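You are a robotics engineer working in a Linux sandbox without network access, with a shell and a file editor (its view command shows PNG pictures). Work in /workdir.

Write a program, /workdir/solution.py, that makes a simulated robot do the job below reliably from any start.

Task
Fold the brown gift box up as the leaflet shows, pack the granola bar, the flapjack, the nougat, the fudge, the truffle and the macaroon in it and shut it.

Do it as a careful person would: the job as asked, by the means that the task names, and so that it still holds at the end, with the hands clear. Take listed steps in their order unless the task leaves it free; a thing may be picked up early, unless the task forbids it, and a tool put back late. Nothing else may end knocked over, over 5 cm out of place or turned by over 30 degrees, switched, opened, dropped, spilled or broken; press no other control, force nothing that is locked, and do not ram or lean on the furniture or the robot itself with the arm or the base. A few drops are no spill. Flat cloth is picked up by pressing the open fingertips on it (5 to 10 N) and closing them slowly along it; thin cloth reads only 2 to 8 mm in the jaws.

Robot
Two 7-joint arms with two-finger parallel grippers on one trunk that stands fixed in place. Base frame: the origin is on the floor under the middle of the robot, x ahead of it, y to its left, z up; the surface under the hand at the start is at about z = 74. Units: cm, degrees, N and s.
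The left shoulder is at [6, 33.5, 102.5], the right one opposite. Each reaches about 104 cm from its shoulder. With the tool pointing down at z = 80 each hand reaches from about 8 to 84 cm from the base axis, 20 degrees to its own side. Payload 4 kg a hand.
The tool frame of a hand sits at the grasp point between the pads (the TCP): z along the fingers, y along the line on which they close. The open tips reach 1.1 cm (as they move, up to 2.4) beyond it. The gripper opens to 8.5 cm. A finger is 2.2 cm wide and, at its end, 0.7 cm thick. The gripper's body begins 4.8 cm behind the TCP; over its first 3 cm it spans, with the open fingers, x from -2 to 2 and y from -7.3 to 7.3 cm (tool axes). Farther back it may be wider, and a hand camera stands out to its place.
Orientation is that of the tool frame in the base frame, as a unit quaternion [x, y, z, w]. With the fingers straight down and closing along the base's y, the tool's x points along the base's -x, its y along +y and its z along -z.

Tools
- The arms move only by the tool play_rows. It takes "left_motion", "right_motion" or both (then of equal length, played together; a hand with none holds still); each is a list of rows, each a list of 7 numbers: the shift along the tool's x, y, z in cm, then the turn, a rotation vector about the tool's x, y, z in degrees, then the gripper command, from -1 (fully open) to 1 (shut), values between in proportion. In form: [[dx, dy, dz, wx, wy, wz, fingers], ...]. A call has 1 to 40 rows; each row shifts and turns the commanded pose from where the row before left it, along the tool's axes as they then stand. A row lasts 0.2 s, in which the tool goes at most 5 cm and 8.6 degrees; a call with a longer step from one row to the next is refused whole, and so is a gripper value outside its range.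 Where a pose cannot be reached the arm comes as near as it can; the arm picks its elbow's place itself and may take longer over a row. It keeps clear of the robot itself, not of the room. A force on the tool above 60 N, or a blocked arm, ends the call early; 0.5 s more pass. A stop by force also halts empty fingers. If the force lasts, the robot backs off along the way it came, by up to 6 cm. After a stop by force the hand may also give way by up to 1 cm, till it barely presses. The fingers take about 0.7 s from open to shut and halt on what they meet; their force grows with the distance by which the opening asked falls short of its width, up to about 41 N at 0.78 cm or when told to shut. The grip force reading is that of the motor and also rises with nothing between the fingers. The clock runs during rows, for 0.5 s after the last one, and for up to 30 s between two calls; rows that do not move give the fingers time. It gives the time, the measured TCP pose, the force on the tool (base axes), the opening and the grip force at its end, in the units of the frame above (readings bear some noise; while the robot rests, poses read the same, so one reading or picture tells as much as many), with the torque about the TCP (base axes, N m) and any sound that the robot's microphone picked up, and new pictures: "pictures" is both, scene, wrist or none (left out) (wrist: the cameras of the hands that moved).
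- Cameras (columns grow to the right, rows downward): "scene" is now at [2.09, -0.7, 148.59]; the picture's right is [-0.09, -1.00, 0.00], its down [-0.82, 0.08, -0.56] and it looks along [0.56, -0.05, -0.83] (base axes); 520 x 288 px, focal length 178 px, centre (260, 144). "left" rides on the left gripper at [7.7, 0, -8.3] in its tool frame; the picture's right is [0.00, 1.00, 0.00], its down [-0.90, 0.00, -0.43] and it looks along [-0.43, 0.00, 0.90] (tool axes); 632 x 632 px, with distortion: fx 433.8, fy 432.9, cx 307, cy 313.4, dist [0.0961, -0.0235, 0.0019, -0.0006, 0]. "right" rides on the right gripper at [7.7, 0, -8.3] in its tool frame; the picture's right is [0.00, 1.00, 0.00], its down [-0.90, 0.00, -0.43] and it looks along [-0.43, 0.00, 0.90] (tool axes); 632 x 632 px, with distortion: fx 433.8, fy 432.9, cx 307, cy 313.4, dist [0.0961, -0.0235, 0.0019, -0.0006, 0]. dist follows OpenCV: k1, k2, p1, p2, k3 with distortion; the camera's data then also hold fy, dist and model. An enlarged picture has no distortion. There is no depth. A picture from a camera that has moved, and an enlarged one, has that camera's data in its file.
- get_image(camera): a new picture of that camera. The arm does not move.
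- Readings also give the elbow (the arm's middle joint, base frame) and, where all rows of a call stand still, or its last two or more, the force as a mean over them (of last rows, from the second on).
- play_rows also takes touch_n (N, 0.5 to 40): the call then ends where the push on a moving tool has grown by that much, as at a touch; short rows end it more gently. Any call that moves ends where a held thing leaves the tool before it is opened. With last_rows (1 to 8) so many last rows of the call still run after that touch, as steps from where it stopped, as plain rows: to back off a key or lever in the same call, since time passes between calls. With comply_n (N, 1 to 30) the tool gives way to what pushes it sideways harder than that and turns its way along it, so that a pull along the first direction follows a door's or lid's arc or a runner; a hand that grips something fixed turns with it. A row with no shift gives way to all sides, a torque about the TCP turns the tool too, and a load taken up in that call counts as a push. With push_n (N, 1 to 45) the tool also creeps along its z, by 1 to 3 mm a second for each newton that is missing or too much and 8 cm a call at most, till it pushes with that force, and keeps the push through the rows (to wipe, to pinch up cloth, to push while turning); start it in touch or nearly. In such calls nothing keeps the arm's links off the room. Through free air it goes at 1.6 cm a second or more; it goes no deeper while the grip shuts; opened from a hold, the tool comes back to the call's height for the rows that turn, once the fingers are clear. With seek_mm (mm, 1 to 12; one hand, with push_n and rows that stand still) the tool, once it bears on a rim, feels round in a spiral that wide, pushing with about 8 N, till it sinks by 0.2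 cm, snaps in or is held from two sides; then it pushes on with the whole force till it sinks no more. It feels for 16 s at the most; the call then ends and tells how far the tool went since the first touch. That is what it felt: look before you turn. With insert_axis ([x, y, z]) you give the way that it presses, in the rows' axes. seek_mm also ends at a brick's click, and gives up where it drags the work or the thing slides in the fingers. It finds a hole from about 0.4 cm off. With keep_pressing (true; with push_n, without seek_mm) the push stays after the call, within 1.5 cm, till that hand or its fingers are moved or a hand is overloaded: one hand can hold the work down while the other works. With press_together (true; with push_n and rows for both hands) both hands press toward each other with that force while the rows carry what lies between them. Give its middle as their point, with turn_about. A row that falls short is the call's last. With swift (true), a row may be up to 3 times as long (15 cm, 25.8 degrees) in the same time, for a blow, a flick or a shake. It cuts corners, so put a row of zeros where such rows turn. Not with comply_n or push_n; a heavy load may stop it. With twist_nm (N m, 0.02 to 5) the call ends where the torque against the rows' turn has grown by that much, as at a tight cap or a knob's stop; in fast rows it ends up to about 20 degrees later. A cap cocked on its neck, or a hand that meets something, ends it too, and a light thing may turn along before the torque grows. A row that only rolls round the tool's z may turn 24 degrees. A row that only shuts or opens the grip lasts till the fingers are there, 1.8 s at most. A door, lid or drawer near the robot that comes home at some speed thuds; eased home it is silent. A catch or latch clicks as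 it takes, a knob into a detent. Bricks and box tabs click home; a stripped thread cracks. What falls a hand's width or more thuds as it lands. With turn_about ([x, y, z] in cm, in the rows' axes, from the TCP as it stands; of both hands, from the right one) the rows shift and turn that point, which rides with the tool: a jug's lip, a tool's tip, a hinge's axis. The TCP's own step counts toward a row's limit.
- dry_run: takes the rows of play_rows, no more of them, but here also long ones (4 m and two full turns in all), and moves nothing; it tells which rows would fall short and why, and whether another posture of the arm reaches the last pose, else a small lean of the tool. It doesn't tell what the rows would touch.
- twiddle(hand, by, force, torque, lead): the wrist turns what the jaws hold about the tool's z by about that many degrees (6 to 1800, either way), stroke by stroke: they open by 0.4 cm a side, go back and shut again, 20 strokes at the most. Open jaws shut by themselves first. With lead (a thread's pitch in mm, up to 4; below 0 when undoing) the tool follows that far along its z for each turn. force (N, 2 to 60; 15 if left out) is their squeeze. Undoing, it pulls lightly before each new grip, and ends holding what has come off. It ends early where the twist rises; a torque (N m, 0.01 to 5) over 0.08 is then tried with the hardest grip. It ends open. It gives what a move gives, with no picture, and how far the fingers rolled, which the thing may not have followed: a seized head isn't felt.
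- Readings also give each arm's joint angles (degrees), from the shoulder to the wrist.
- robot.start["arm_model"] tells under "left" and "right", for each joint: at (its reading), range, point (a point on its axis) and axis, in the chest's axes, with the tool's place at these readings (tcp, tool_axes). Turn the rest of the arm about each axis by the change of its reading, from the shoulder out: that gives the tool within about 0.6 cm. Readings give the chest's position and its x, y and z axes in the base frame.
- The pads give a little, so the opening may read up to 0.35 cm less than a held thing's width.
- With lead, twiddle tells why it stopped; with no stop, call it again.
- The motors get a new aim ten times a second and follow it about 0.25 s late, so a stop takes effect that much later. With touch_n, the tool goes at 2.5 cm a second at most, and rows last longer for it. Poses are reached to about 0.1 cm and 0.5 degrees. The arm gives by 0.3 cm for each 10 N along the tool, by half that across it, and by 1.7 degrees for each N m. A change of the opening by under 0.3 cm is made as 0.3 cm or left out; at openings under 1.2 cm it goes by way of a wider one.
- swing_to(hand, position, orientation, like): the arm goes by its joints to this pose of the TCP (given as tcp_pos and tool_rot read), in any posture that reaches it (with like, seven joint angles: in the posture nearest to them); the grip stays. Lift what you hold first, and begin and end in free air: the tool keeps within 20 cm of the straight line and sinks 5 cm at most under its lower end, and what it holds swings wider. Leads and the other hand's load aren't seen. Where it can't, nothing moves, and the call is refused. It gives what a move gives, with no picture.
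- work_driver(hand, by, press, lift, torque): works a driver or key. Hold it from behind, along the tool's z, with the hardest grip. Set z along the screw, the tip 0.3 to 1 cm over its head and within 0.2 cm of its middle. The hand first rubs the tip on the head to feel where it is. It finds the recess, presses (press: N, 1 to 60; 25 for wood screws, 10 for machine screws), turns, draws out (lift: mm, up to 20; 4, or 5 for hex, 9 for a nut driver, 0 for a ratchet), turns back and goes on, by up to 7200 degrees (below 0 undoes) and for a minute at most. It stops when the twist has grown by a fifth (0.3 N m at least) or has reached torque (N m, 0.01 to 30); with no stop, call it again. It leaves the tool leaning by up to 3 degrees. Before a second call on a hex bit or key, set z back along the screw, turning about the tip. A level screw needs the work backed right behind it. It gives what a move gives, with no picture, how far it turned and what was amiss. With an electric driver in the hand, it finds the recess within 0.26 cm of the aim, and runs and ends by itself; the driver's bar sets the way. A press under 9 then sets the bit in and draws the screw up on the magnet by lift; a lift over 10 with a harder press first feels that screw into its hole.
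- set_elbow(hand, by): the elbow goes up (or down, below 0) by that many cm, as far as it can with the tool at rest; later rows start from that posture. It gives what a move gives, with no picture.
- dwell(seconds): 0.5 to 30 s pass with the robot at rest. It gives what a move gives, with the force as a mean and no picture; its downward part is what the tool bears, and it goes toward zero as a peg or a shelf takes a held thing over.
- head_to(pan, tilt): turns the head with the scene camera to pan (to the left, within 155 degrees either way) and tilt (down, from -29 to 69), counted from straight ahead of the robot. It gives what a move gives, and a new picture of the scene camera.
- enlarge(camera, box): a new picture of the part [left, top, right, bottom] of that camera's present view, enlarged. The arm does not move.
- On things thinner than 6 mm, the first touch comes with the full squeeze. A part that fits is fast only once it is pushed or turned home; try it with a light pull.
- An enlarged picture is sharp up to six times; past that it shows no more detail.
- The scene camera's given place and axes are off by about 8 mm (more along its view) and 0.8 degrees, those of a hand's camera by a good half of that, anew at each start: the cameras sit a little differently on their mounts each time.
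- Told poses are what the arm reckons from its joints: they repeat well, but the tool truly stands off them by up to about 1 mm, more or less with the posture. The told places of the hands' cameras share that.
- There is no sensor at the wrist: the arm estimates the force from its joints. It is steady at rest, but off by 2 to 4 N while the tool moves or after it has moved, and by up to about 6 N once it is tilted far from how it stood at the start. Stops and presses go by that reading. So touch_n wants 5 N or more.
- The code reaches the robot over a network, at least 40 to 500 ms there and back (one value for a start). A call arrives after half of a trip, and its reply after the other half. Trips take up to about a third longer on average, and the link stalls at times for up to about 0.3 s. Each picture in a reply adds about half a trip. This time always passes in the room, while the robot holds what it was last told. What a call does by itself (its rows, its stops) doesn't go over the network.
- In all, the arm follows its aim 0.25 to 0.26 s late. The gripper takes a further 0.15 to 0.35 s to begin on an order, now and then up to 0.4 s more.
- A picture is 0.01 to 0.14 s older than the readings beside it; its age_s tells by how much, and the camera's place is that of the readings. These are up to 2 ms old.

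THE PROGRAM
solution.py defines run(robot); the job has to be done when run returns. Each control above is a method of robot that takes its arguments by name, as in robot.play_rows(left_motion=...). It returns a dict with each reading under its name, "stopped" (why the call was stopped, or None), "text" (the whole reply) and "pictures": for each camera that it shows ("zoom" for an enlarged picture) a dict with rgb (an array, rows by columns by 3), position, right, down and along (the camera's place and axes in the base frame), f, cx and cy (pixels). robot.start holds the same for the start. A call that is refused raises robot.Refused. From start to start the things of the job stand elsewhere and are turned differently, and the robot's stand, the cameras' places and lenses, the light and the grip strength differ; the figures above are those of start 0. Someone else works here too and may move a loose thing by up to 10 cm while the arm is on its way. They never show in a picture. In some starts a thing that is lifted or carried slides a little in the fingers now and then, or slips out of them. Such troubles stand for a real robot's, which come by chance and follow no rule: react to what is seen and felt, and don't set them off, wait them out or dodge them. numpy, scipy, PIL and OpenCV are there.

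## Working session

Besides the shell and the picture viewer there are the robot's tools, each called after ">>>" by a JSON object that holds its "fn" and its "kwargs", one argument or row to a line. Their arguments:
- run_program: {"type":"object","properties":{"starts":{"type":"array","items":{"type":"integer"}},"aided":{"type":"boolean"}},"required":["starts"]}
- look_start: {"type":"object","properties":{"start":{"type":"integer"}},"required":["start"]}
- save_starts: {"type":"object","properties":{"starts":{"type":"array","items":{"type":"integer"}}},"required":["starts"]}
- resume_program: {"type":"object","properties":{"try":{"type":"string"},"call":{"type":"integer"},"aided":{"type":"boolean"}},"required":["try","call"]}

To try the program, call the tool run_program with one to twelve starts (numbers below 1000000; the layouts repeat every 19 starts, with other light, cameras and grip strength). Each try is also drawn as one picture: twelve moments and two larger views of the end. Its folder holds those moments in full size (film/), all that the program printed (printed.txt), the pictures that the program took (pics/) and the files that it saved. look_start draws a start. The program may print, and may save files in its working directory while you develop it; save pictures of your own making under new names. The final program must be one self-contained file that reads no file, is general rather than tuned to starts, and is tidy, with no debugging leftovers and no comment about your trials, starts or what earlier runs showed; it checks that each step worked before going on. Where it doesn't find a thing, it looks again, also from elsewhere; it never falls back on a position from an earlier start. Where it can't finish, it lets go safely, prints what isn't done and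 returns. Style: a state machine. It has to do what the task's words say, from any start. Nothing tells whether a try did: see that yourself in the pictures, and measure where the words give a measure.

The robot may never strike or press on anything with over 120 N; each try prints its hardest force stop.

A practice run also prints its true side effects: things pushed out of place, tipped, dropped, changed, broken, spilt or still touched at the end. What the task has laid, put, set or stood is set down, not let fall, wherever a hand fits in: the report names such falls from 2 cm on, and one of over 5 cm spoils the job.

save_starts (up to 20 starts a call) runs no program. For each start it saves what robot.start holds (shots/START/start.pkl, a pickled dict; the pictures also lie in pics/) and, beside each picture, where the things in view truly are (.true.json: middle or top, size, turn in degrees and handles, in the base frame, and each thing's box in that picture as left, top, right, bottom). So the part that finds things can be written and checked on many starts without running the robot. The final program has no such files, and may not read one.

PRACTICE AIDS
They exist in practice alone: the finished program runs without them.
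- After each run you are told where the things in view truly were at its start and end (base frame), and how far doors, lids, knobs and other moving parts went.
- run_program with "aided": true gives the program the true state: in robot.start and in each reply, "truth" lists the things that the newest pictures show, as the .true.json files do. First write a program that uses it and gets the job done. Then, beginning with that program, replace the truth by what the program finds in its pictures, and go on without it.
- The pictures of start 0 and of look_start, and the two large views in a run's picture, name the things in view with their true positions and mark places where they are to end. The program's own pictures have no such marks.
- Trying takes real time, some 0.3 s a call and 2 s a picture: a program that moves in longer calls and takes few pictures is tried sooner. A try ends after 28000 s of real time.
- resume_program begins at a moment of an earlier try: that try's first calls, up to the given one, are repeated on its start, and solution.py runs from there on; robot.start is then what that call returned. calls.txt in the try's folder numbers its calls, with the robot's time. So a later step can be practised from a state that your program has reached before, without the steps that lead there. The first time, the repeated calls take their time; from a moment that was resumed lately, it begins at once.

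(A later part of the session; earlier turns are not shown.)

```bash
cd /workdir && cat sol/h_folding.py sol/k_job.py
```

```text
# ---------------------------------------------------------------------------------- folding

class Folder:
    """The moves that fold and shut the box. One hand works from its front, the other from the lid's side."""

    def __init__(self, arms, scene):
        self.arms, self.scene = arms, scene
        self.front, self.back = ("right", "left")[::scene.box.side]

    def pose(self, *args, **kwargs):
        return self.scene.box.pose(*args, **kwargs)

    def lag(self, hand):
        return self.arms.lag(hand) @ self.scene.box.axes

    def own_side(self, hand):
        return Y if hand == self.back else -Y

    def clear_height(self, hand, goal):
        """A height of the tips at which the hand passes over the box on its way."""
        way = np.linspace(tip_of(self.arms.aim[hand]), tip_of(goal), 20)[:, :2]
        points = self.scene.box_points()
        near = cKDTree(way).query(self.scene.box.world(points)[:, :2])[0] < 8
        return max([WALL, *points[near, 2]]) + 2.5

    def go(self, hand, goal):
        self.arms.move(hand, self.arms.route(hand, goal, self.clear_height(hand, goal)))

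    def approach(self, hand, goal):
        """Goes to just above a pose, makes sure of the box, and lowers the hand onto the pose."""
        height = self.clear_height(hand, goal())
        self.go(hand, raised(goal(), height))
        self.scene.confirm()
        self.arms.move(hand, [goal()], step=3)

    def withdraw(self):
        self.arms.go_home({hand: self.clear_height(hand, Arms.HOME[hand]) for hand in HANDS})

    def hold(self, hand, x, y, lean, depth, over=0.0):
        """Presses the card onto the table with shut fingers; the arm's give sets the force."""
        along = leaning(self.own_side(hand), lean)
        self.approach(hand, lambda: self.pose((x, y, over + 1.6), along=along))
        self.arms.move(hand, [self.pose((x, y, 1.6), along=along)], step=1.5)
        self.arms.move(hand, [self.pose((x, y, CARD + PAD_THICKNESS * cos_sin(lean)[1] - depth), along=along)], step=0.5)
        if self.lag(hand)[2] < depth / 2:
            raise Setback("the holding hand found nothing to press on")

    def slide(self, goal):
        """Drags the box one stroke toward a place. The card follows the fingers only in part."""
        box = self.scene.box
        hand = "left" if box.origin[1] + 5 * box.side > 0 else "right"
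        spot, gap = (Y, 4.5) if self.scene.angles["far side"] else (5 * Y, 7)
        spin = np.clip(1.5 * (goal.yaw - box.yaw), -30, 30)
        shift = 1.3 * (goal.world(spot) - box.world(spot)) * (1, 1 if abs(spin) < 20 else 0.4, 0)
        shift *= min(1, 1.7 * gap / max(np.linalg.norm(shift), 1e-6))
        self.approach(hand, lambda: self.pose(spot + 1.5 * Z, gap))
        start = self.pose(spot - 0.15 * Z, gap)
        self.arms.move(hand, [start], step=0.4, rest=1)
        self.arms.move(hand, [Pose(start.pos + t * shift, rotation(Z * t * spin) @ start.rot, gap)
                              for t in np.linspace(0, 1, 14)], rest=1)

    def straddle(self, first, second, out, camera):
        """The open hand with the narrow sides of its two finger tips at two points, from outside."""
        across = unit(second - first)
        along = unit(across * across[2] - Z)
        normal = np.cross(across, along)
        normal *= np.sign(normal @ out)
        return self.pose((first + second) / 2 + PAD_HALF_WIDTH * normal, 4.0, normal * np.sign(normal @ camera), along)

    def pry(self, hand, edge, out, camera, press, lift, ahead):
        """Gets a finger under an edge that lies on the table: one finger pushes against the edge and
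        lifts it by friction while the other slips in. Gives the place of the edge's foot as felt."""
        def at(out1, up1, out2, up2):
            return self.straddle(edge + out1 * out + up1 * Z + 2.65 * ahead, edge + out2 * out + up2 * Z - 2.65 * ahead,
                                 out, camera)

        self.approach(hand, lambda: at(0.8, 1.2, 1.4, 1.2))
        self.arms.move(hand, [at(0.8, -0.2, 1.4, -0.2), at(-0.45, -0.2, 0.15, -0.2)], step=0.4, rest=1)
        lag = self.lag(hand)
        if lag[2] > 0.6:
            raise Setback("the fingers did not get down to the table")
        edge = edge + (lag @ out - 0.38) * out + (lag[2] - 0.2) * Z
        inward = -press - 0.07
        self.arms.move(hand, [at(-press, -0.1, 0.6 - press, -0.1), at(inward, lift, inward + 0.6, 0.15),
                              at(inward, lift, inward, 0.15), at(inward + 0.52, lift, inward - 0.08, 0.15),
                              at(inward + 0.52, 0.15, inward - 0.08, 0.15)], step=0.2, rest=1)
        if self.lag(hand) @ out < 0.2:
            raise Setback("the edge slipped off the fingers")
        return edge

    def bend(self, hand, name, hinge, length, camera, degrees, seconds):
        """Turns a panel up about its hinge and over, and holds it there so that the crease sets."""
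        out = PANELS[name].out
        ahead, bite = np.cross(out, Z), 0.225 * length

        def at(radius, height):
            point = hinge + radius * out + height * Z
            return self.straddle(point + 2.65 * ahead, point - 2.65 * ahead, out, camera)

        def arc(angle):
            c, s = cos_sin(angle)
            if angle < 55:
                return at(length * c - np.interp(angle, [25, 50], [0.7, 0.3]), length * s - 0.7)
            if angle < 90:
                return at(length * c + CARD / 2 * s, CARD / 2 + length * s - bite)
            return at((length - bite) * c + CARD / 2 * s, CARD / 2 * (1 - c) + (length - bite) * s)

        if self.scene.angles[name] < 14:
            hinge = self.pry(hand, hinge + length * out, out, camera, 0.72, 0.8, ahead) - length * out
        else:
            self.approach(hand, lambda: at(length + 0.8, 0.4))
        self.arms.move(hand, [arc(angle) for angle in (16, 20, 25, 30, 36, 43, 50, *sweep(60, degrees, 8.5))])
        self.arms.wait(seconds)
        self.scene.angles[name] = 0.6 * (degrees - 10)
        self.arms.move(hand, [arc(angle) for angle in sweep(degrees, 60, 17)] + [at(2.6, length + 1)])

    def fold_side(self, end, extra):
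        self.hold(self.back, 0, 0.5, 45, 1.4)
        self.bend(self.front, end + " side", np.array([8.65 * ENDS[end], -4, 0]), WALL, X, 160 + extra, 7)

    def fold_ears(self, row, ends):
        hand, holder = (self.front, self.back) if row == "front" else (self.back, self.front)
        own = self.own_side(hand)

        def behind(side, angle):
            c, s = cos_sin(angle)
            along, back = own * c - side * X * s, side * X * c + own * s
            stand_off = CARD / 2 + PAD_HALF_WIDTH * abs(back[0]) + PAD_THICKNESS * abs(back[1])
            return self.pose(8.8 * side * X + 7.83 * own + 3.7 * along + stand_off * back + 1.8 * Z)

        self.hold(holder, 0, -0.5 * own[1], 45, 1.4)
        for end in ends:
            self.approach(hand, lambda: behind(ENDS[end], -45))
            self.arms.move(hand, [behind(ENDS[end], angle) for angle in sweep(-35, 152, 12)])
            self.arms.wait(5)
            self.scene.angles[f"{end} {row} ear"] = 88.0
            self.arms.move(hand, [behind(ENDS[end], angle) for angle in sweep(152, 58, 24)])

    def lift_front(self):
        """Breaks in the front wall's crease, so that the wall stays clear of the table."""
        length = 10.15
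        self.hold(self.back, 0, 3.5, 45, 1.7)
        edge = self.pry(self.front, -(8.15 + length) * Y, -Y, Y, 0.5, 1.1, -X)

        def arc(angle, off):
            c, s = cos_sin(angle)
            point = edge + (length * (1 - c) - off) * Y + (length * s - 0.9) * Z
            return self.straddle(point - 2.65 * X, point + 2.65 * X, -Y, Y)

        self.arms.move(self.front, [arc(a, -np.interp(a, [25, 50], [0.5, 0.3])) for a in sweep(8, 56, 3.2)], rest=5)
        self.scene.angles["front wall"] = 22.0
        self.arms.move(self.front, [arc(48, 0), arc(40, 0), arc(30, 0.3), arc(20, 1), arc(20, 2.5)], step=1.5)

    def roll_front(self):
        """Stands the front wall up, rolls it over the ears and pushes the inner wall home."""
        def path(points):
            return [self.pose((0, -y, z)) for y, z in points]

        bent = min(self.scene.angles["wall top"] + self.scene.angles["inner wall"], 90)
        top = 3.2 + 5.35 * cos_sin(bent)[0]
        self.hold(self.back, 0, 3.5, 45, 1.7)
        self.approach(self.front, lambda: self.pose((0, -21.5, 1.5)))
        rising = [(9.55 + (top + 1.6) * c, max(1.0, (top + 1.6) * s - 1.6)) for c, s in map(cos_sin, sweep(20, 90, 7))]
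        self.arms.move(self.front, path(rising), step=1.5)
        over = [(y, min(z, max(top, 5.6))) for y, z in ((9, 8.5), (7.5, 8.3), (6.3, 7.5), (5.4, 6.5), (4.8, 5.5))]
        self.arms.move(self.front, path(over), step=0.6)
        self.scene.angles.update({"front wall": 89.5, "wall top": 78.0, "inner wall": 101.0})
        self.arms.move(self.front, path([(4.6, 4.5), (4.6, 3.6), (4.8, 2.8), (5.1, 2.1), (5.5, 1.6), (6, 1.2), (6.5, 1.1),
                                         (6.5, 1.5), (6.5, 1.8), (6.8, 2), (8, 2)]), step=0.15, rest=5)
        self.arms.move(self.front, path([(5, 2), (4.2, 3), (4.2, 8)]), step=1)

    def latch_front(self, push):
        """Presses on the front wall's top till its tabs click into their slots."""
        self.hold(self.back, 0, 3.5, 45, 1.7)
        if push:
            self.approach(self.front, lambda: self.pose((0, -3.5, 1.3)))
            self.arms.move(self.front, [self.pose((0, -6.5, 1.3)), self.pose((0, -6.8, 2)), self.pose((0, -8.2, 2))],
                           step=0.2, rest=5)
            self.arms.move(self.front, [self.pose((0, -4.2, 2))], step=1)
        self.approach(self.front, lambda: self.pose((0, -7.6, 6)))
        self.arms.move(self.front, [self.pose((0, -7.6, 4.25))], step=0.25)
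        self.arms.wait(4)

    def lift_back_wall(self, end):
        """Breaks in the back wall's crease by lifting a wing's edge close to it, which spares the lid's."""
        out, radius = ENDS[end] * X, 10.5
        self.hold(self.front, -2 * ENDS[end], 1.5, 0, 2.0)
        edge = self.pry(self.back, 12.2 * out + 21.6 * Y, out, X, 0.42, 1.6, Y)

        def arc(angle, off):
            c, s = cos_sin(angle)
            point = edge + (off - 0.57 - 0.006 * min(angle, 25)) * out + radius * (c - 1) * Y + (radius * s - 0.75) * Z
            return self.straddle(point + 2.65 * Y + 0.7 * out, point - 2.65 * Y, out, X)

        self.arms.move(self.back, [arc(angle, 0) for angle in sweep(7, 47, 4)], rest=10)
        self.scene.angles["back wall"] = 10.0
        self.arms.move(self.back, [arc(37, 0), arc(27, 0), arc(15, 0), arc(15, 2)])

    def on_lid(self, wall, lid, distance, lean=0.0, gap=0.0):
        """The hand with a finger on the lid's outside, at a distance from the lid's hinge."""
        (wall_c, wall_s), (c, s), (lean_c, lean_s) = cos_sin(wall), cos_sin(wall + lid), cos_sin(lean)
        stand_off = gap / 2 + np.interp(wall + lid + lean, [90, 135], [1.25, PAD_THICKNESS])
        y = 8.15 + 4.8 * wall_c + distance * c + CARD / 2 * s + stand_off * lean_c
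        z = CARD / 2 * (1 - c) + 4.8 * wall_s + distance * s - stand_off * lean_s
        return self.pose((0, y, z), gap, X, leaning(Y, lean))

    def raise_back_wall(self, seconds):
        """Stands the back wall upright by the lid's far end and holds it there."""
        length = 20.26 if self.scene.angles["flap"] > 45 else 24.1

        def arc(angle, off):
            c, s = cos_sin(angle)
            return self.pose((0, 8.15 + PAD_HALF_WIDTH + length * c + off, max(0.3, length * s - 2)), camera=Y)

        self.hold(self.front, 0, -3.5, 0, 1.3)
        self.approach(self.back, lambda: arc(0, 3.3))
        self.arms.move(self.back, [arc(0, -0.3)], step=0.5)
        self.arms.move(self.back, [arc(angle, -np.interp(angle, [20, 45], [0.3, 0])) for angle in sweep(6, 90, 3.4)])
        self.arms.wait(seconds)
        self.scene.angles["back wall"] = 38.0
        self.arms.move(self.back, [arc(angle, (90 - angle) / 25) for angle in sweep(85, 25, 6)] + [arc(25, 6)])

    def lay_lid_back(self):
        """Lays the lid on the table again, where its wings and flap can be creased."""
        self.hold(self.front, 0, -3.5, 0, 1.3)
        c, s = cos_sin(self.scene.angles["back wall"])
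        self.approach(self.back, lambda: self.pose((0, 8.15 + 18 * c, 18 * s + 3)))
        self.arms.move(self.back, [self.pose((0, 8.15 + 18 * c, 0.2))], step=0.8)
        self.arms.wait(8)
        self.scene.angles["back wall"] = 9.0

    def hold_lid(self):
        over = 10.25 * np.tan(np.radians(self.scene.angles["back wall"]))
        self.hold(self.front, 0, 18.4, 45, 1.6, over)
        self.scene.angles.update({"back wall": 0.5, "base": 1.0})

    def fold_wing(self, end, extra):
        self.hold_lid()
        self.bend(self.back, end + " wing", np.array([8.2 * ENDS[end], 21.9, 0]), 4.0, X, 162 + extra, 6)

    def fold_flap(self, extra):
        self.hold_lid()
        self.bend(self.back, "flap", 28.26 * Y, 4.0, Y, 118 + extra, 6)

    def shut(self):
        """One open hand pushes the lid over; the other backs the box, then tucks the flap in."""
        def fence(y, z, lean=10):
            c, s = cos_sin(lean)
            return self.pose((0, y - 5.5 * c, z - 5.5 * s), FULL_GAP, X, leaning(-Y, lean))

        def span(lid, distance, lean, wall=90):
            return self.on_lid(wall, lid, distance, lean, 8.0)

        arms, front, back = self.arms, self.front, self.back
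        start = max(self.scene.angles["back wall"] - 20, 5)
        self.approach(back, lambda: span(0, 16.5, 0, start))
        self.approach(front, lambda: fence(-9, 2.2))
        arms.move(front, [fence(-8.3, 2.2)])
        arms.move(back, [span(0, 13.5, 0, wall) for wall in sweep(start, 90, 7)])
        arms.move(back, [span(20, 12, 12), span(35, 10.5, 22), span(48, 9, 27), span(57, 8.1, 27)], step=0.6)
        arms.wait(3)
        arms.move(front, [fence(-11.5, 3), fence(-11.5, 7.2)], step=1)
        arms.move(back, [span(64, 8.1, 27), span(71.5, 8.1, 27)], step=0.5, rest=1)
        arms.move(front, [fence(-8.3, 7.1), fence(-7.4, 6.5), fence(-6.4, 6.3)], step=0.5, rest=1)
        arms.play({back: [span(81, 8, 27)], front: [fence(-6.9, 5.6)]}, step=0.3, rest=1)
        arms.move(front, [fence(-14, 7, 0)])
        self.scene.angles.update({"back wall": 88.0, "lid": 90.0, "flap": 85.0})
        arms.move(back, [span(86, 8, 22), span(90.5, 8, 18)], step=0.3)
        arms.wait(8)
        arms.move(back, [span(75, 7.5, 15)], step=0.5)


# ---------------------------------------------------------------------------------- the job

State = namedtuple("State", "name done work hinges room", defaults=((), ()))

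# Where fingers come down beside the card, in the box frame: x from, x to, y from, y to.
BESIDE_SIDE = {"far": (13.5, 17.6, -8, 0), "near": (-17.6, -13.5, -8, 0)}
BESIDE_WING = {"far": (12.2, 16.3, 17.8, 25.8), "near": (-16.3, -12.2, 17.8, 25.8)}
BEFORE_FRONT, BEHIND_LID = (-4.5, 4.5, -26, -8), (-4.5, 4.5, 28, 38)


class Job:
    TRIES = 5

    def __init__(self, robot):
        self.robot = robot
        self.arms = Arms(robot)
        self.scene = Scene(robot, self.arms)
        self.folder = None
        self.tries, self.finished = Counter(), Counter()

    def begin(self):
        for hand in HANDS:
            start = self.arms.aim[hand]
            inside = np.clip(start.pos[1], -25, 45)
            self.arms.move(hand, [shifted(start, Y * (inside - start.pos[1]))._replace(gap=0.0)])
            self.arms.swing_home(hand)
        self.scene.find_box()
        self.equip()
        self.scene.survey()

    def equip(self):
        self.folder = Folder(self.arms, self.scene)

    def states(self):
        """The states in the leaflet's order."""
        folder, scene = self.folder, self.scene

        def stands(least, *names):
            return lambda: all(scene.angles[name] >= least for name in names)

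        def crease(name, enough, least, work, room):
            def done():
                return scene.angles[name] >= (enough if self.finished[name] < 3 else least)
            return State(name, done, lambda: work(self.finished[name]), [name], [room])

        def ears(row):
            names = {end: f"{end} {row} ear" for end in ("near", "far")}
            return State(row + " ears", stands(70, *names.values()),
                         lambda: folder.fold_ears(row, [end for end in names if scene.angles[names[end]] < 70]),
                         list(names.values()))

        return [
            State("cameras", lambda: self.finished["cameras"], self.calibrate),
            *[crease(end + " side", 83, 79, lambda done, end=end: folder.fold_side(end, 3 * done), BESIDE_SIDE[end])
              for end in ENDS],
            ears("back"),
            ears("front"),
            State("front crease", stands(12, "front wall"), folder.lift_front, ["front wall"], [BEFORE_FRONT]),
            State("front wall", stands(80, "front wall"), folder.roll_front, ["front wall"], [BEFORE_FRONT]),
            State("tabs", lambda: self.arms.clicks >= 2, lambda: folder.latch_front(self.finished["tabs"])),
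            State("back crease", stands(4, "back wall"), lambda: folder.lift_back_wall("far"), ["back wall"],
                  [BESIDE_WING["far"]]),
            State("back wall", stands(22, "back wall"), lambda: folder.raise_back_wall(0.5), ["back wall"], [BEHIND_LID]),
            State("lid laid back", lambda: scene.angles["back wall"] < 20, folder.lay_lid_back, ["back wall"]),
            *[crease(end + " wing", 88, 84, lambda done, end=end: folder.fold_wing(end, 3 * done), BESIDE_WING[end])
              for end in ENDS],
            crease("flap", 61, 55, lambda done: folder.fold_flap(7 * done), BEHIND_LID),
            State("lid up", stands(28, "back wall"), lambda: folder.raise_back_wall(5), ["back wall"], [BEHIND_LID]),
            State("lid shut", lambda: scene.angles["back wall"] + scene.angles["lid"] > 173, folder.shut,
                  ["back wall", "lid"], [BEFORE_FRONT]),
        ]

    def calibrate(self):
        """Learns how the three cameras sit, from views of the flat blank with the hands turned all ways."""
        scene, folder = self.scene, self.folder
        views = [scene.zoom(scene.box.world(scene.box_points()), 2)]
        for hand, y in ((folder.front, -9), (folder.back, 23)):
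            for camera in (Y, X, -Y):
                folder.go(hand, folder.pose((3 * camera[0], y, 13), FULL_GAP, camera))
                self.arms.wait(0.5)
                views.append(scene.hand_view(hand))
            folder.withdraw()
        box, worst = calibrate(views, scene.box, scene.angles)
        if worst > 0.25:
            for camera in scene.cameras.values():
                camera.mount = np.zeros(6)
            raise Setback("the cameras' views of the blank do not agree")
        scene.box = box

    def awkwardness(self, box, rooms):
        """What speaks against working on the box at a place; the first room counts most."""
        scene = self.scene
        x, y, yaw = box.place
        cost = 0.02 * abs(y + 6 * box.side) + 0.03 * (x - scene.near_edge) + 0.05 * abs(yaw) + max(0, abs(yaw) - 8)
        cost += max(0, scene.right_edge + (33 if box.side > 0 else 50) - y)
        for hand, spot in ((self.folder.front, (16, -4, 3)), (self.folder.front, (4, 3, 12)), (self.folder.back, (10, 3, 9))):
            cost += max(0, np.linalg.norm(wrist_of(box.pose(spot)) - SHOULDER[hand]) - WRIST_REACH + 2)
        things = box.local(np.vstack([scene.leaflet[::14], *scene.clutter]))[::3, :2]
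        points = scene.box_points()
        outline = np.column_stack([points.min(axis=0), points.max(axis=0)])[:2].ravel()
        for weight, (x0, x1, y0, y1) in zip((0.5, 4, *[0.7] * len(rooms)), (outline, *rooms)):
            inside = np.minimum(things - (x0, y0), (x1, y1) - things).min(axis=1)
            overhang = scene.near_edge - 1.8 - box.world([(x0, y0, 0), (x0, y1, 0)])[:, 0].min()
            cost += weight * (max([0, *(inside + 0.5)]) + max(0, overhang))
        return cost

    def better_place(self, rooms):
        """A place to which the box should be slid before the work goes on, or None."""
        box = self.scene.box
        places = [Frame(self.scene.near_edge + x, y, 0, box.side) for x in sweep(14, 20, 0.5) for y in sweep(-20, 24, 2)]
        margins = [(0.5, 0, 0), (-0.5, 0, 0)]
        best = min(places, key=lambda place: sum(self.awkwardness(place.moved(by), rooms) for by in margins))
        return best if self.awkwardness(box, rooms) > self.awkwardness(best, rooms) + 0.8 else None

    def attempt(self, state):
        """Runs a state's work once, then withdraws and looks at what came of it."""
        self.tries[state.name] += 1
        try:
            state.work()
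            self.finished[state.name] += 1
        except Setback as setback:
            print(f"{state.name}: {setback}")
        self.folder.withdraw()
        if self.scene.angles["base"]:
            self.scene.angles.update({"base": 0.0, "back wall": 5.0})
        self.scene.survey(state.hinges)

    def run(self):
        self.begin()
        states = self.states()
        while states:
            state = states[0]
            if state.done():
                states.pop(0)
                continue
            if self.tries[state.name] >= self.TRIES:
                break
            rooms = list(dict.fromkeys(room for later in states for room in later.room))
            making_room = "room for " + state.name
            place = self.tries[making_room] < self.TRIES and self.better_place(rooms)
            self.attempt(State(making_room, None, lambda: self.folder.slide(place)) if place else state)
        print("Not done: " + ", ".join(state.name for state in states) if states else "The box is folded, packed and shut.")


def run(robot):
    Job(robot).run()
```

```bash
cd /workdir && cat dev/mk dev/spy.py dev/pr dev/off.py
```

```text
#!/usr/bin/env python3
# mk            -> sol + spy ; mk final -> sol only ; mk RUNDIR CALL STATE [extra.py] -> resumable ; mk extra.py
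import sys,glob,pickle,py_compile,os
os.chdir('/workdir'); a=sys.argv[1:]
s=''.join(open(f).read() for f in sorted(glob.glob('sol/*.py')))
if a!=['final']:
    s+=open('dev/spy.py').read()
    if a and not a[0].endswith('.py'):
        s+='RESUME='+repr(pickle.dumps((pickle.load(open(f'runs/{a[0]}/snap.pkl','rb'))[int(a[1])],a[2])))+'\n'; a=a[3:]
    for f in a: s+=open(f).read()
open('solution.py','w').write(s); py_compile.compile('solution.py',doraise=True)

# ---- development aid
import json, time, pickle, traceback
np.set_printoptions(precision=2,suppress=True,linewidth=200)
_log=open('log.txt','w'); _calls=open('moves.txt','w')
def trace(*a): _print(*a,file=_log,flush=True)
_print=print
def print(*a): trace('  PRINT',*a)
PIV={'right side':(8.65,0),'left side':(-8.65,0),'front wall':(0,-8.15),'back wall':(0,8.15)}
FLATP={'lid':((0,12.95),(0,20.63)),'lid flap':((0,28.26),(0,30.23)),'inner wall':((0,-13.65),(0,-16.02)),'wall top':((0,-12.95),(0,-13.33)),'right lid wing':((8.2,20.63),(10.05,20.92)),'left lid wing':((-8.2,20.63),(-10.05,20.92)),
 'right front ear':((11.12,-7.84),(11.06,-10.76)),'left front ear':((-11.12,-7.84),(-11.06,-10.76)),'right back ear':((11.12,7.8),(11.04,10.51)),'left back ear':((-11.12,7.8),(-11.04,10.51))}
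def true_frame(fresh):
    k=fresh.get('inside'); A=[];W=[]
    if k: A=[(0,0.16)]; W=[k['top'][:2]]
    k=k or fresh['brown gift box']
    for n,v in fresh.items():
        if n in PIV: A.append(PIV[n]); W.append(v['pivot'][:2])
        if n in FLATP and v['centre'][2]<74.5 and v['pivot'][2]<74.5: A+=FLATP[n]; W+=[v['pivot'][:2],v['centre'][:2]]
    A=np.array(A)@[1,1j]; W=np.array(W)@[1,1j]
    r=((W-W.mean())*np.conj(A-A.mean())).sum()+33*np.exp(1j*np.radians(k['yaw'])); r/=abs(r); c=W.mean()-r*A.mean(); yaw=np.degrees(np.angle(r))
    return Frame(c.real,c.imag,yaw,1) if abs(yaw)<90 else Frame(c.real,c.imag,wrap(yaw+180),-1)

KNOWN=('time_s','left_','right_','chest','head pan','left joints allow','right joints allow','stops so far','hardest press','picture','truth')
def short(n): return ''.join(w[0] for w in n.split())+('g' if 'wing' in n else '')
class Spy:
    def __init__(s,robot):
        s._r=robot; s.start=robot.start; s.Refused=robot.Refused; s.fresh={}; s.n=0; s.t=0; s.rec=[]; s._note(robot.start)
    def _note(s,r):
        t=r.get('truth'); s.t=r.get('time_s',s.t)
        if t: s.fresh={k['name'].replace('brown gift box ',''):k for k in (t['things'] if isinstance(t,dict) else t)}
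    def __getattr__(s,name):
        def f(**k):
            r=getattr(s._r,name)(**k); s.n+=1; s._note(r)
            for p in (r.get('pictures') or {}).values(): p['n']=s.n
            if name in('play_rows','dwell','swing_to','set_elbow'):
                for l in r['text'].split('\n'):
                    if not l.startswith(KNOWN) and 'left the tool' not in l and not (name=='swing_to' and 'leant' not in l and 'stop' not in l): trace('   TEXT',s.n,l[:200])
                b=JOB.scene.box or TABLE
                who='/'.join(f.name for f in traceback.extract_stack()[-7:-1] if f.name not in('play','move','wait','f','<lambda>','attempt','run','g'))
                out=[]
                for h in HANDS:
                    p=Pose(np.array(r[h+'_tcp_pos']),Rotation.from_quat(r[h+'_tool_rot']).as_matrix(),r[h+'_opening'])
                    if tip_of(p)[2]<97: out+=[h[0],b.local(tip_of(p)).round(1),'lag',(p.pos-JOB.arms.aim[h].pos)@b.axes,'F',(np.array(r[h+'_wrist_force'])@b.axes).round(),r[h+'_opening'],round(r[h+'_finger_force'])]
                _print(s.n,round(s.t),who,*out,'E',round(r['right_elbow'][1]),s.ang(),'STOP' if r['stopped'] else '',file=_calls,flush=True)
            return r
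        return f
    def true_angles(s):
        k=s.fresh.get('inside') or s.fresh.get('brown gift box')
        if not k: return {}
        m=dict(zip(('right','left')[::1 if abs(k['yaw'])<90 else -1],('far','near')))
        return {' '.join(m.get(w,w) for w in n.replace('lid wing','wing').replace('lid flap','flap').split()):v['now'] for n,v in s.fresh.items() if 'now' in v}
    def ang(s): return ' '.join(f'{short(n)}={v:.0f}' for n,v in sorted(s.true_angles().items()) if abs(v)>1.5)
    def cmp(s):
        sc=JOB.scene; ta=s.true_angles(); err=''
        if 'inside' in s.fresh or 'brown gift box' in s.fresh: err=sc.box.place-true_frame(s.fresh).place
        return f'{sc.box.place.round(1)} err {err} '+' '.join(f'{short(n)}={v:.0f}'+(f'/{ta[n]:.0f}' if n in ta else '') for n,v in sc.angles.items() if (n in ta and abs(v-ta[n])>2.5) or abs(v-s.last.get(n,0))>2.5)
    last={}
def wrap_method(cls,name,after=None,before=None):
    old=getattr(cls,name)
    def g(self,*a,**k):
        if before: before(self,*a,**k)
        try: return old(self,*a,**k)
        finally:
            if after: after(self,*a,**k)
    setattr(cls,name,g)
def _view(self,picture,camera,hidden=()):
    if picture is JOB.scene.head: return
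    sc=JOB.scene; name=f'v{SPY.n:03d}'
    cv2.imwrite(name+'.png',np.asarray(picture['rgb'])[...,::-1])
    SPY.rec.append(dict(n=SPY.n,who=[f.name for f in traceback.extract_stack()[-9:-2] if f.name!='g'],pic={k:v for k,v in picture.items() if k!='rgb'},mount=camera.mount,tone=camera.table_tone,hidden=hidden,box=sc.box and (*sc.box.place,sc.box.side),angles=dict(sc.angles),truth=SPY.fresh,true_angles=SPY.true_angles(),hands={h:tuple(JOB.arms.measured(h)) for h in HANDS}))
def snapshot():
    sc=JOB.scene
    pickle.dump(SPY.rec,open('views.pkl','wb'))
    SNAP[SPY.n]=dict(box=(*sc.box.place,sc.box.side),angles=dict(sc.angles),cams={k:(c.mount,c.table_tone) for k,c in sc.cameras.items()},finished=dict(JOB.finished),clicks=JOB.arms.clicks)
    pickle.dump(SNAP,open('snap.pkl','wb'))
SNAP={}
def _surveyed(self,*a,**k):
    trace('   see',SPY.n,SPY.cmp(),'| things',len(self.clutter)); SPY.last=dict(self.angles); snapshot()
def _confirmed(self,*a,**k):
    _print('   confirm',SPY.n,SPY.cmp(),file=_calls,flush=True)
wrap_method(View,'__init__',_view); wrap_method(Scene,'survey',_surveyed); wrap_method(Scene,'confirm',_confirmed)
wrap_method(Job,'attempt',before=lambda self,state: trace(f'#{SPY.n} t={SPY.t:.0f} {state.name}'))
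RESUME=None
def prepare(): pass
def run(robot):
    global SPY,JOB
    SPY=Spy(robot); JOB=Job(SPY)
    if RESUME:
        snap,first=pickle.loads(RESUME)
        def begin():
            sc=JOB.scene; sc.head=SPY.get_image(camera='scene')['pictures']['scene']; sc.box=Frame(*snap['box']); sc.angles=snap['angles']
            for k,(m,t) in snap['cams'].items(): sc.cameras[k].mount=m; sc.cameras[k].table_tone=t
            JOB.finished.update(snap['finished']); JOB.arms.clicks=snap['clicks']; JOB.equip()
            for h in HANDS: JOB.arms.swing_home(h)
            sc.survey()
        JOB.begin=begin; old=JOB.states
        def states():
            st=old(); return st[[s.name for s in st].index(first):]
        JOB.states=states
    prepare()
    try: JOB.run()
    except BaseException: trace(traceback.format_exc()[-1500:])
    pickle.dump(SPY.rec,open('views.pkl','wb')); trace('END',SPY.n,round(SPY.t),SPY.ang())
#!/bin/bash
n=$(ls /workdir/runs | tail -1 | cut -d_ -f1)
for d in /workdir/runs/${n}_*; do echo "== $d"; cat $d/log.txt | cut -c1-${1:-170}; done
# offline helpers: exec the solution parts
import glob,json,pickle,time,os,sys
exec(''.join(open(f).read() for f in sorted(glob.glob('/workdir/sol/*.py'))))
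np.set_printoptions(precision=2,suppress=True,linewidth=200)
def load(path):
    path=path[:-4] if path.endswith('.png') else path
    c=json.load(open(path+'.json')); c['rgb']=cv2.imread(path+'.png')[...,::-1].copy(); return c
PIV={'right side':(8.65,0),'left side':(-8.65,0),'front wall':(0,-8.15),'back wall':(0,8.15)}
FLATP={'lid':((0,12.95),(0,20.63)),'lid flap':((0,28.26),(0,30.23)),'inner wall':((0,-13.65),(0,-16.02)),'wall top':((0,-12.95),(0,-13.33)),'right lid wing':((8.2,20.63),(10.05,20.92)),'left lid wing':((-8.2,20.63),(-10.05,20.92)),
 'right front ear':((11.12,-7.84),(11.06,-10.76)),'left front ear':((-11.12,-7.84),(-11.06,-10.76)),'right back ear':((11.12,7.8),(11.04,10.51)),'left back ear':((-11.12,7.8),(-11.04,10.51))}
def true_frame(fresh):
    k=fresh.get('inside'); A=[];W=[]
    if k: A=[(0,0.16)]; W=[k['top'][:2]]
    k=k or fresh['brown gift box']
    for n,v in fresh.items():
        if n in PIV: A.append(PIV[n]); W.append(v['pivot'][:2])
        if n in FLATP and v['centre'][2]<74.5 and v['pivot'][2]<74.5: A+=FLATP[n]; W+=[v['pivot'][:2],v['centre'][:2]]
    A=np.array(A)@[1,1j]; W=np.array(W)@[1,1j]
    r=((W-W.mean())*np.conj(A-A.mean())).sum()+33*np.exp(1j*np.radians(k['yaw'])); r/=abs(r); c=W.mean()-r*A.mean(); yaw=np.degrees(np.angle(r))
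    return Frame(c.real,c.imag,yaw,1) if abs(yaw)<90 else Frame(c.real,c.imag,wrap(yaw+180),-1)
FLAT0={n:0. for n in PANELS}
def draw(view,frame,angles,sc=2,edges=None):
    im=cv2.resize((255*(view.picture['rgb'][...,::-1]/255)**.75).astype(np.uint8),None,fx=sc,fy=sc,interpolation=cv2.INTER_CUBIC)
    for n,s in fold_up(angles).items():
        cv2.polylines(im,[np.int32(((view.project(frame.world(carried(s,PANELS[n].corners)))+.5)*sc-.5)*16)],True,(255,80,0),1,cv2.LINE_AA,4)
    if edges is not None:
        for p in edges.found: cv2.circle(im,np.int32((p+.5)*sc),1,(0,0,255),-1)
    return im
```

```bash
cd /workdir && dev/mk && wc -l solution.py && nproc && ls runs | tail -3
```

```text
1232 solution.py
2
034_start31
034_start36
035_start25
```

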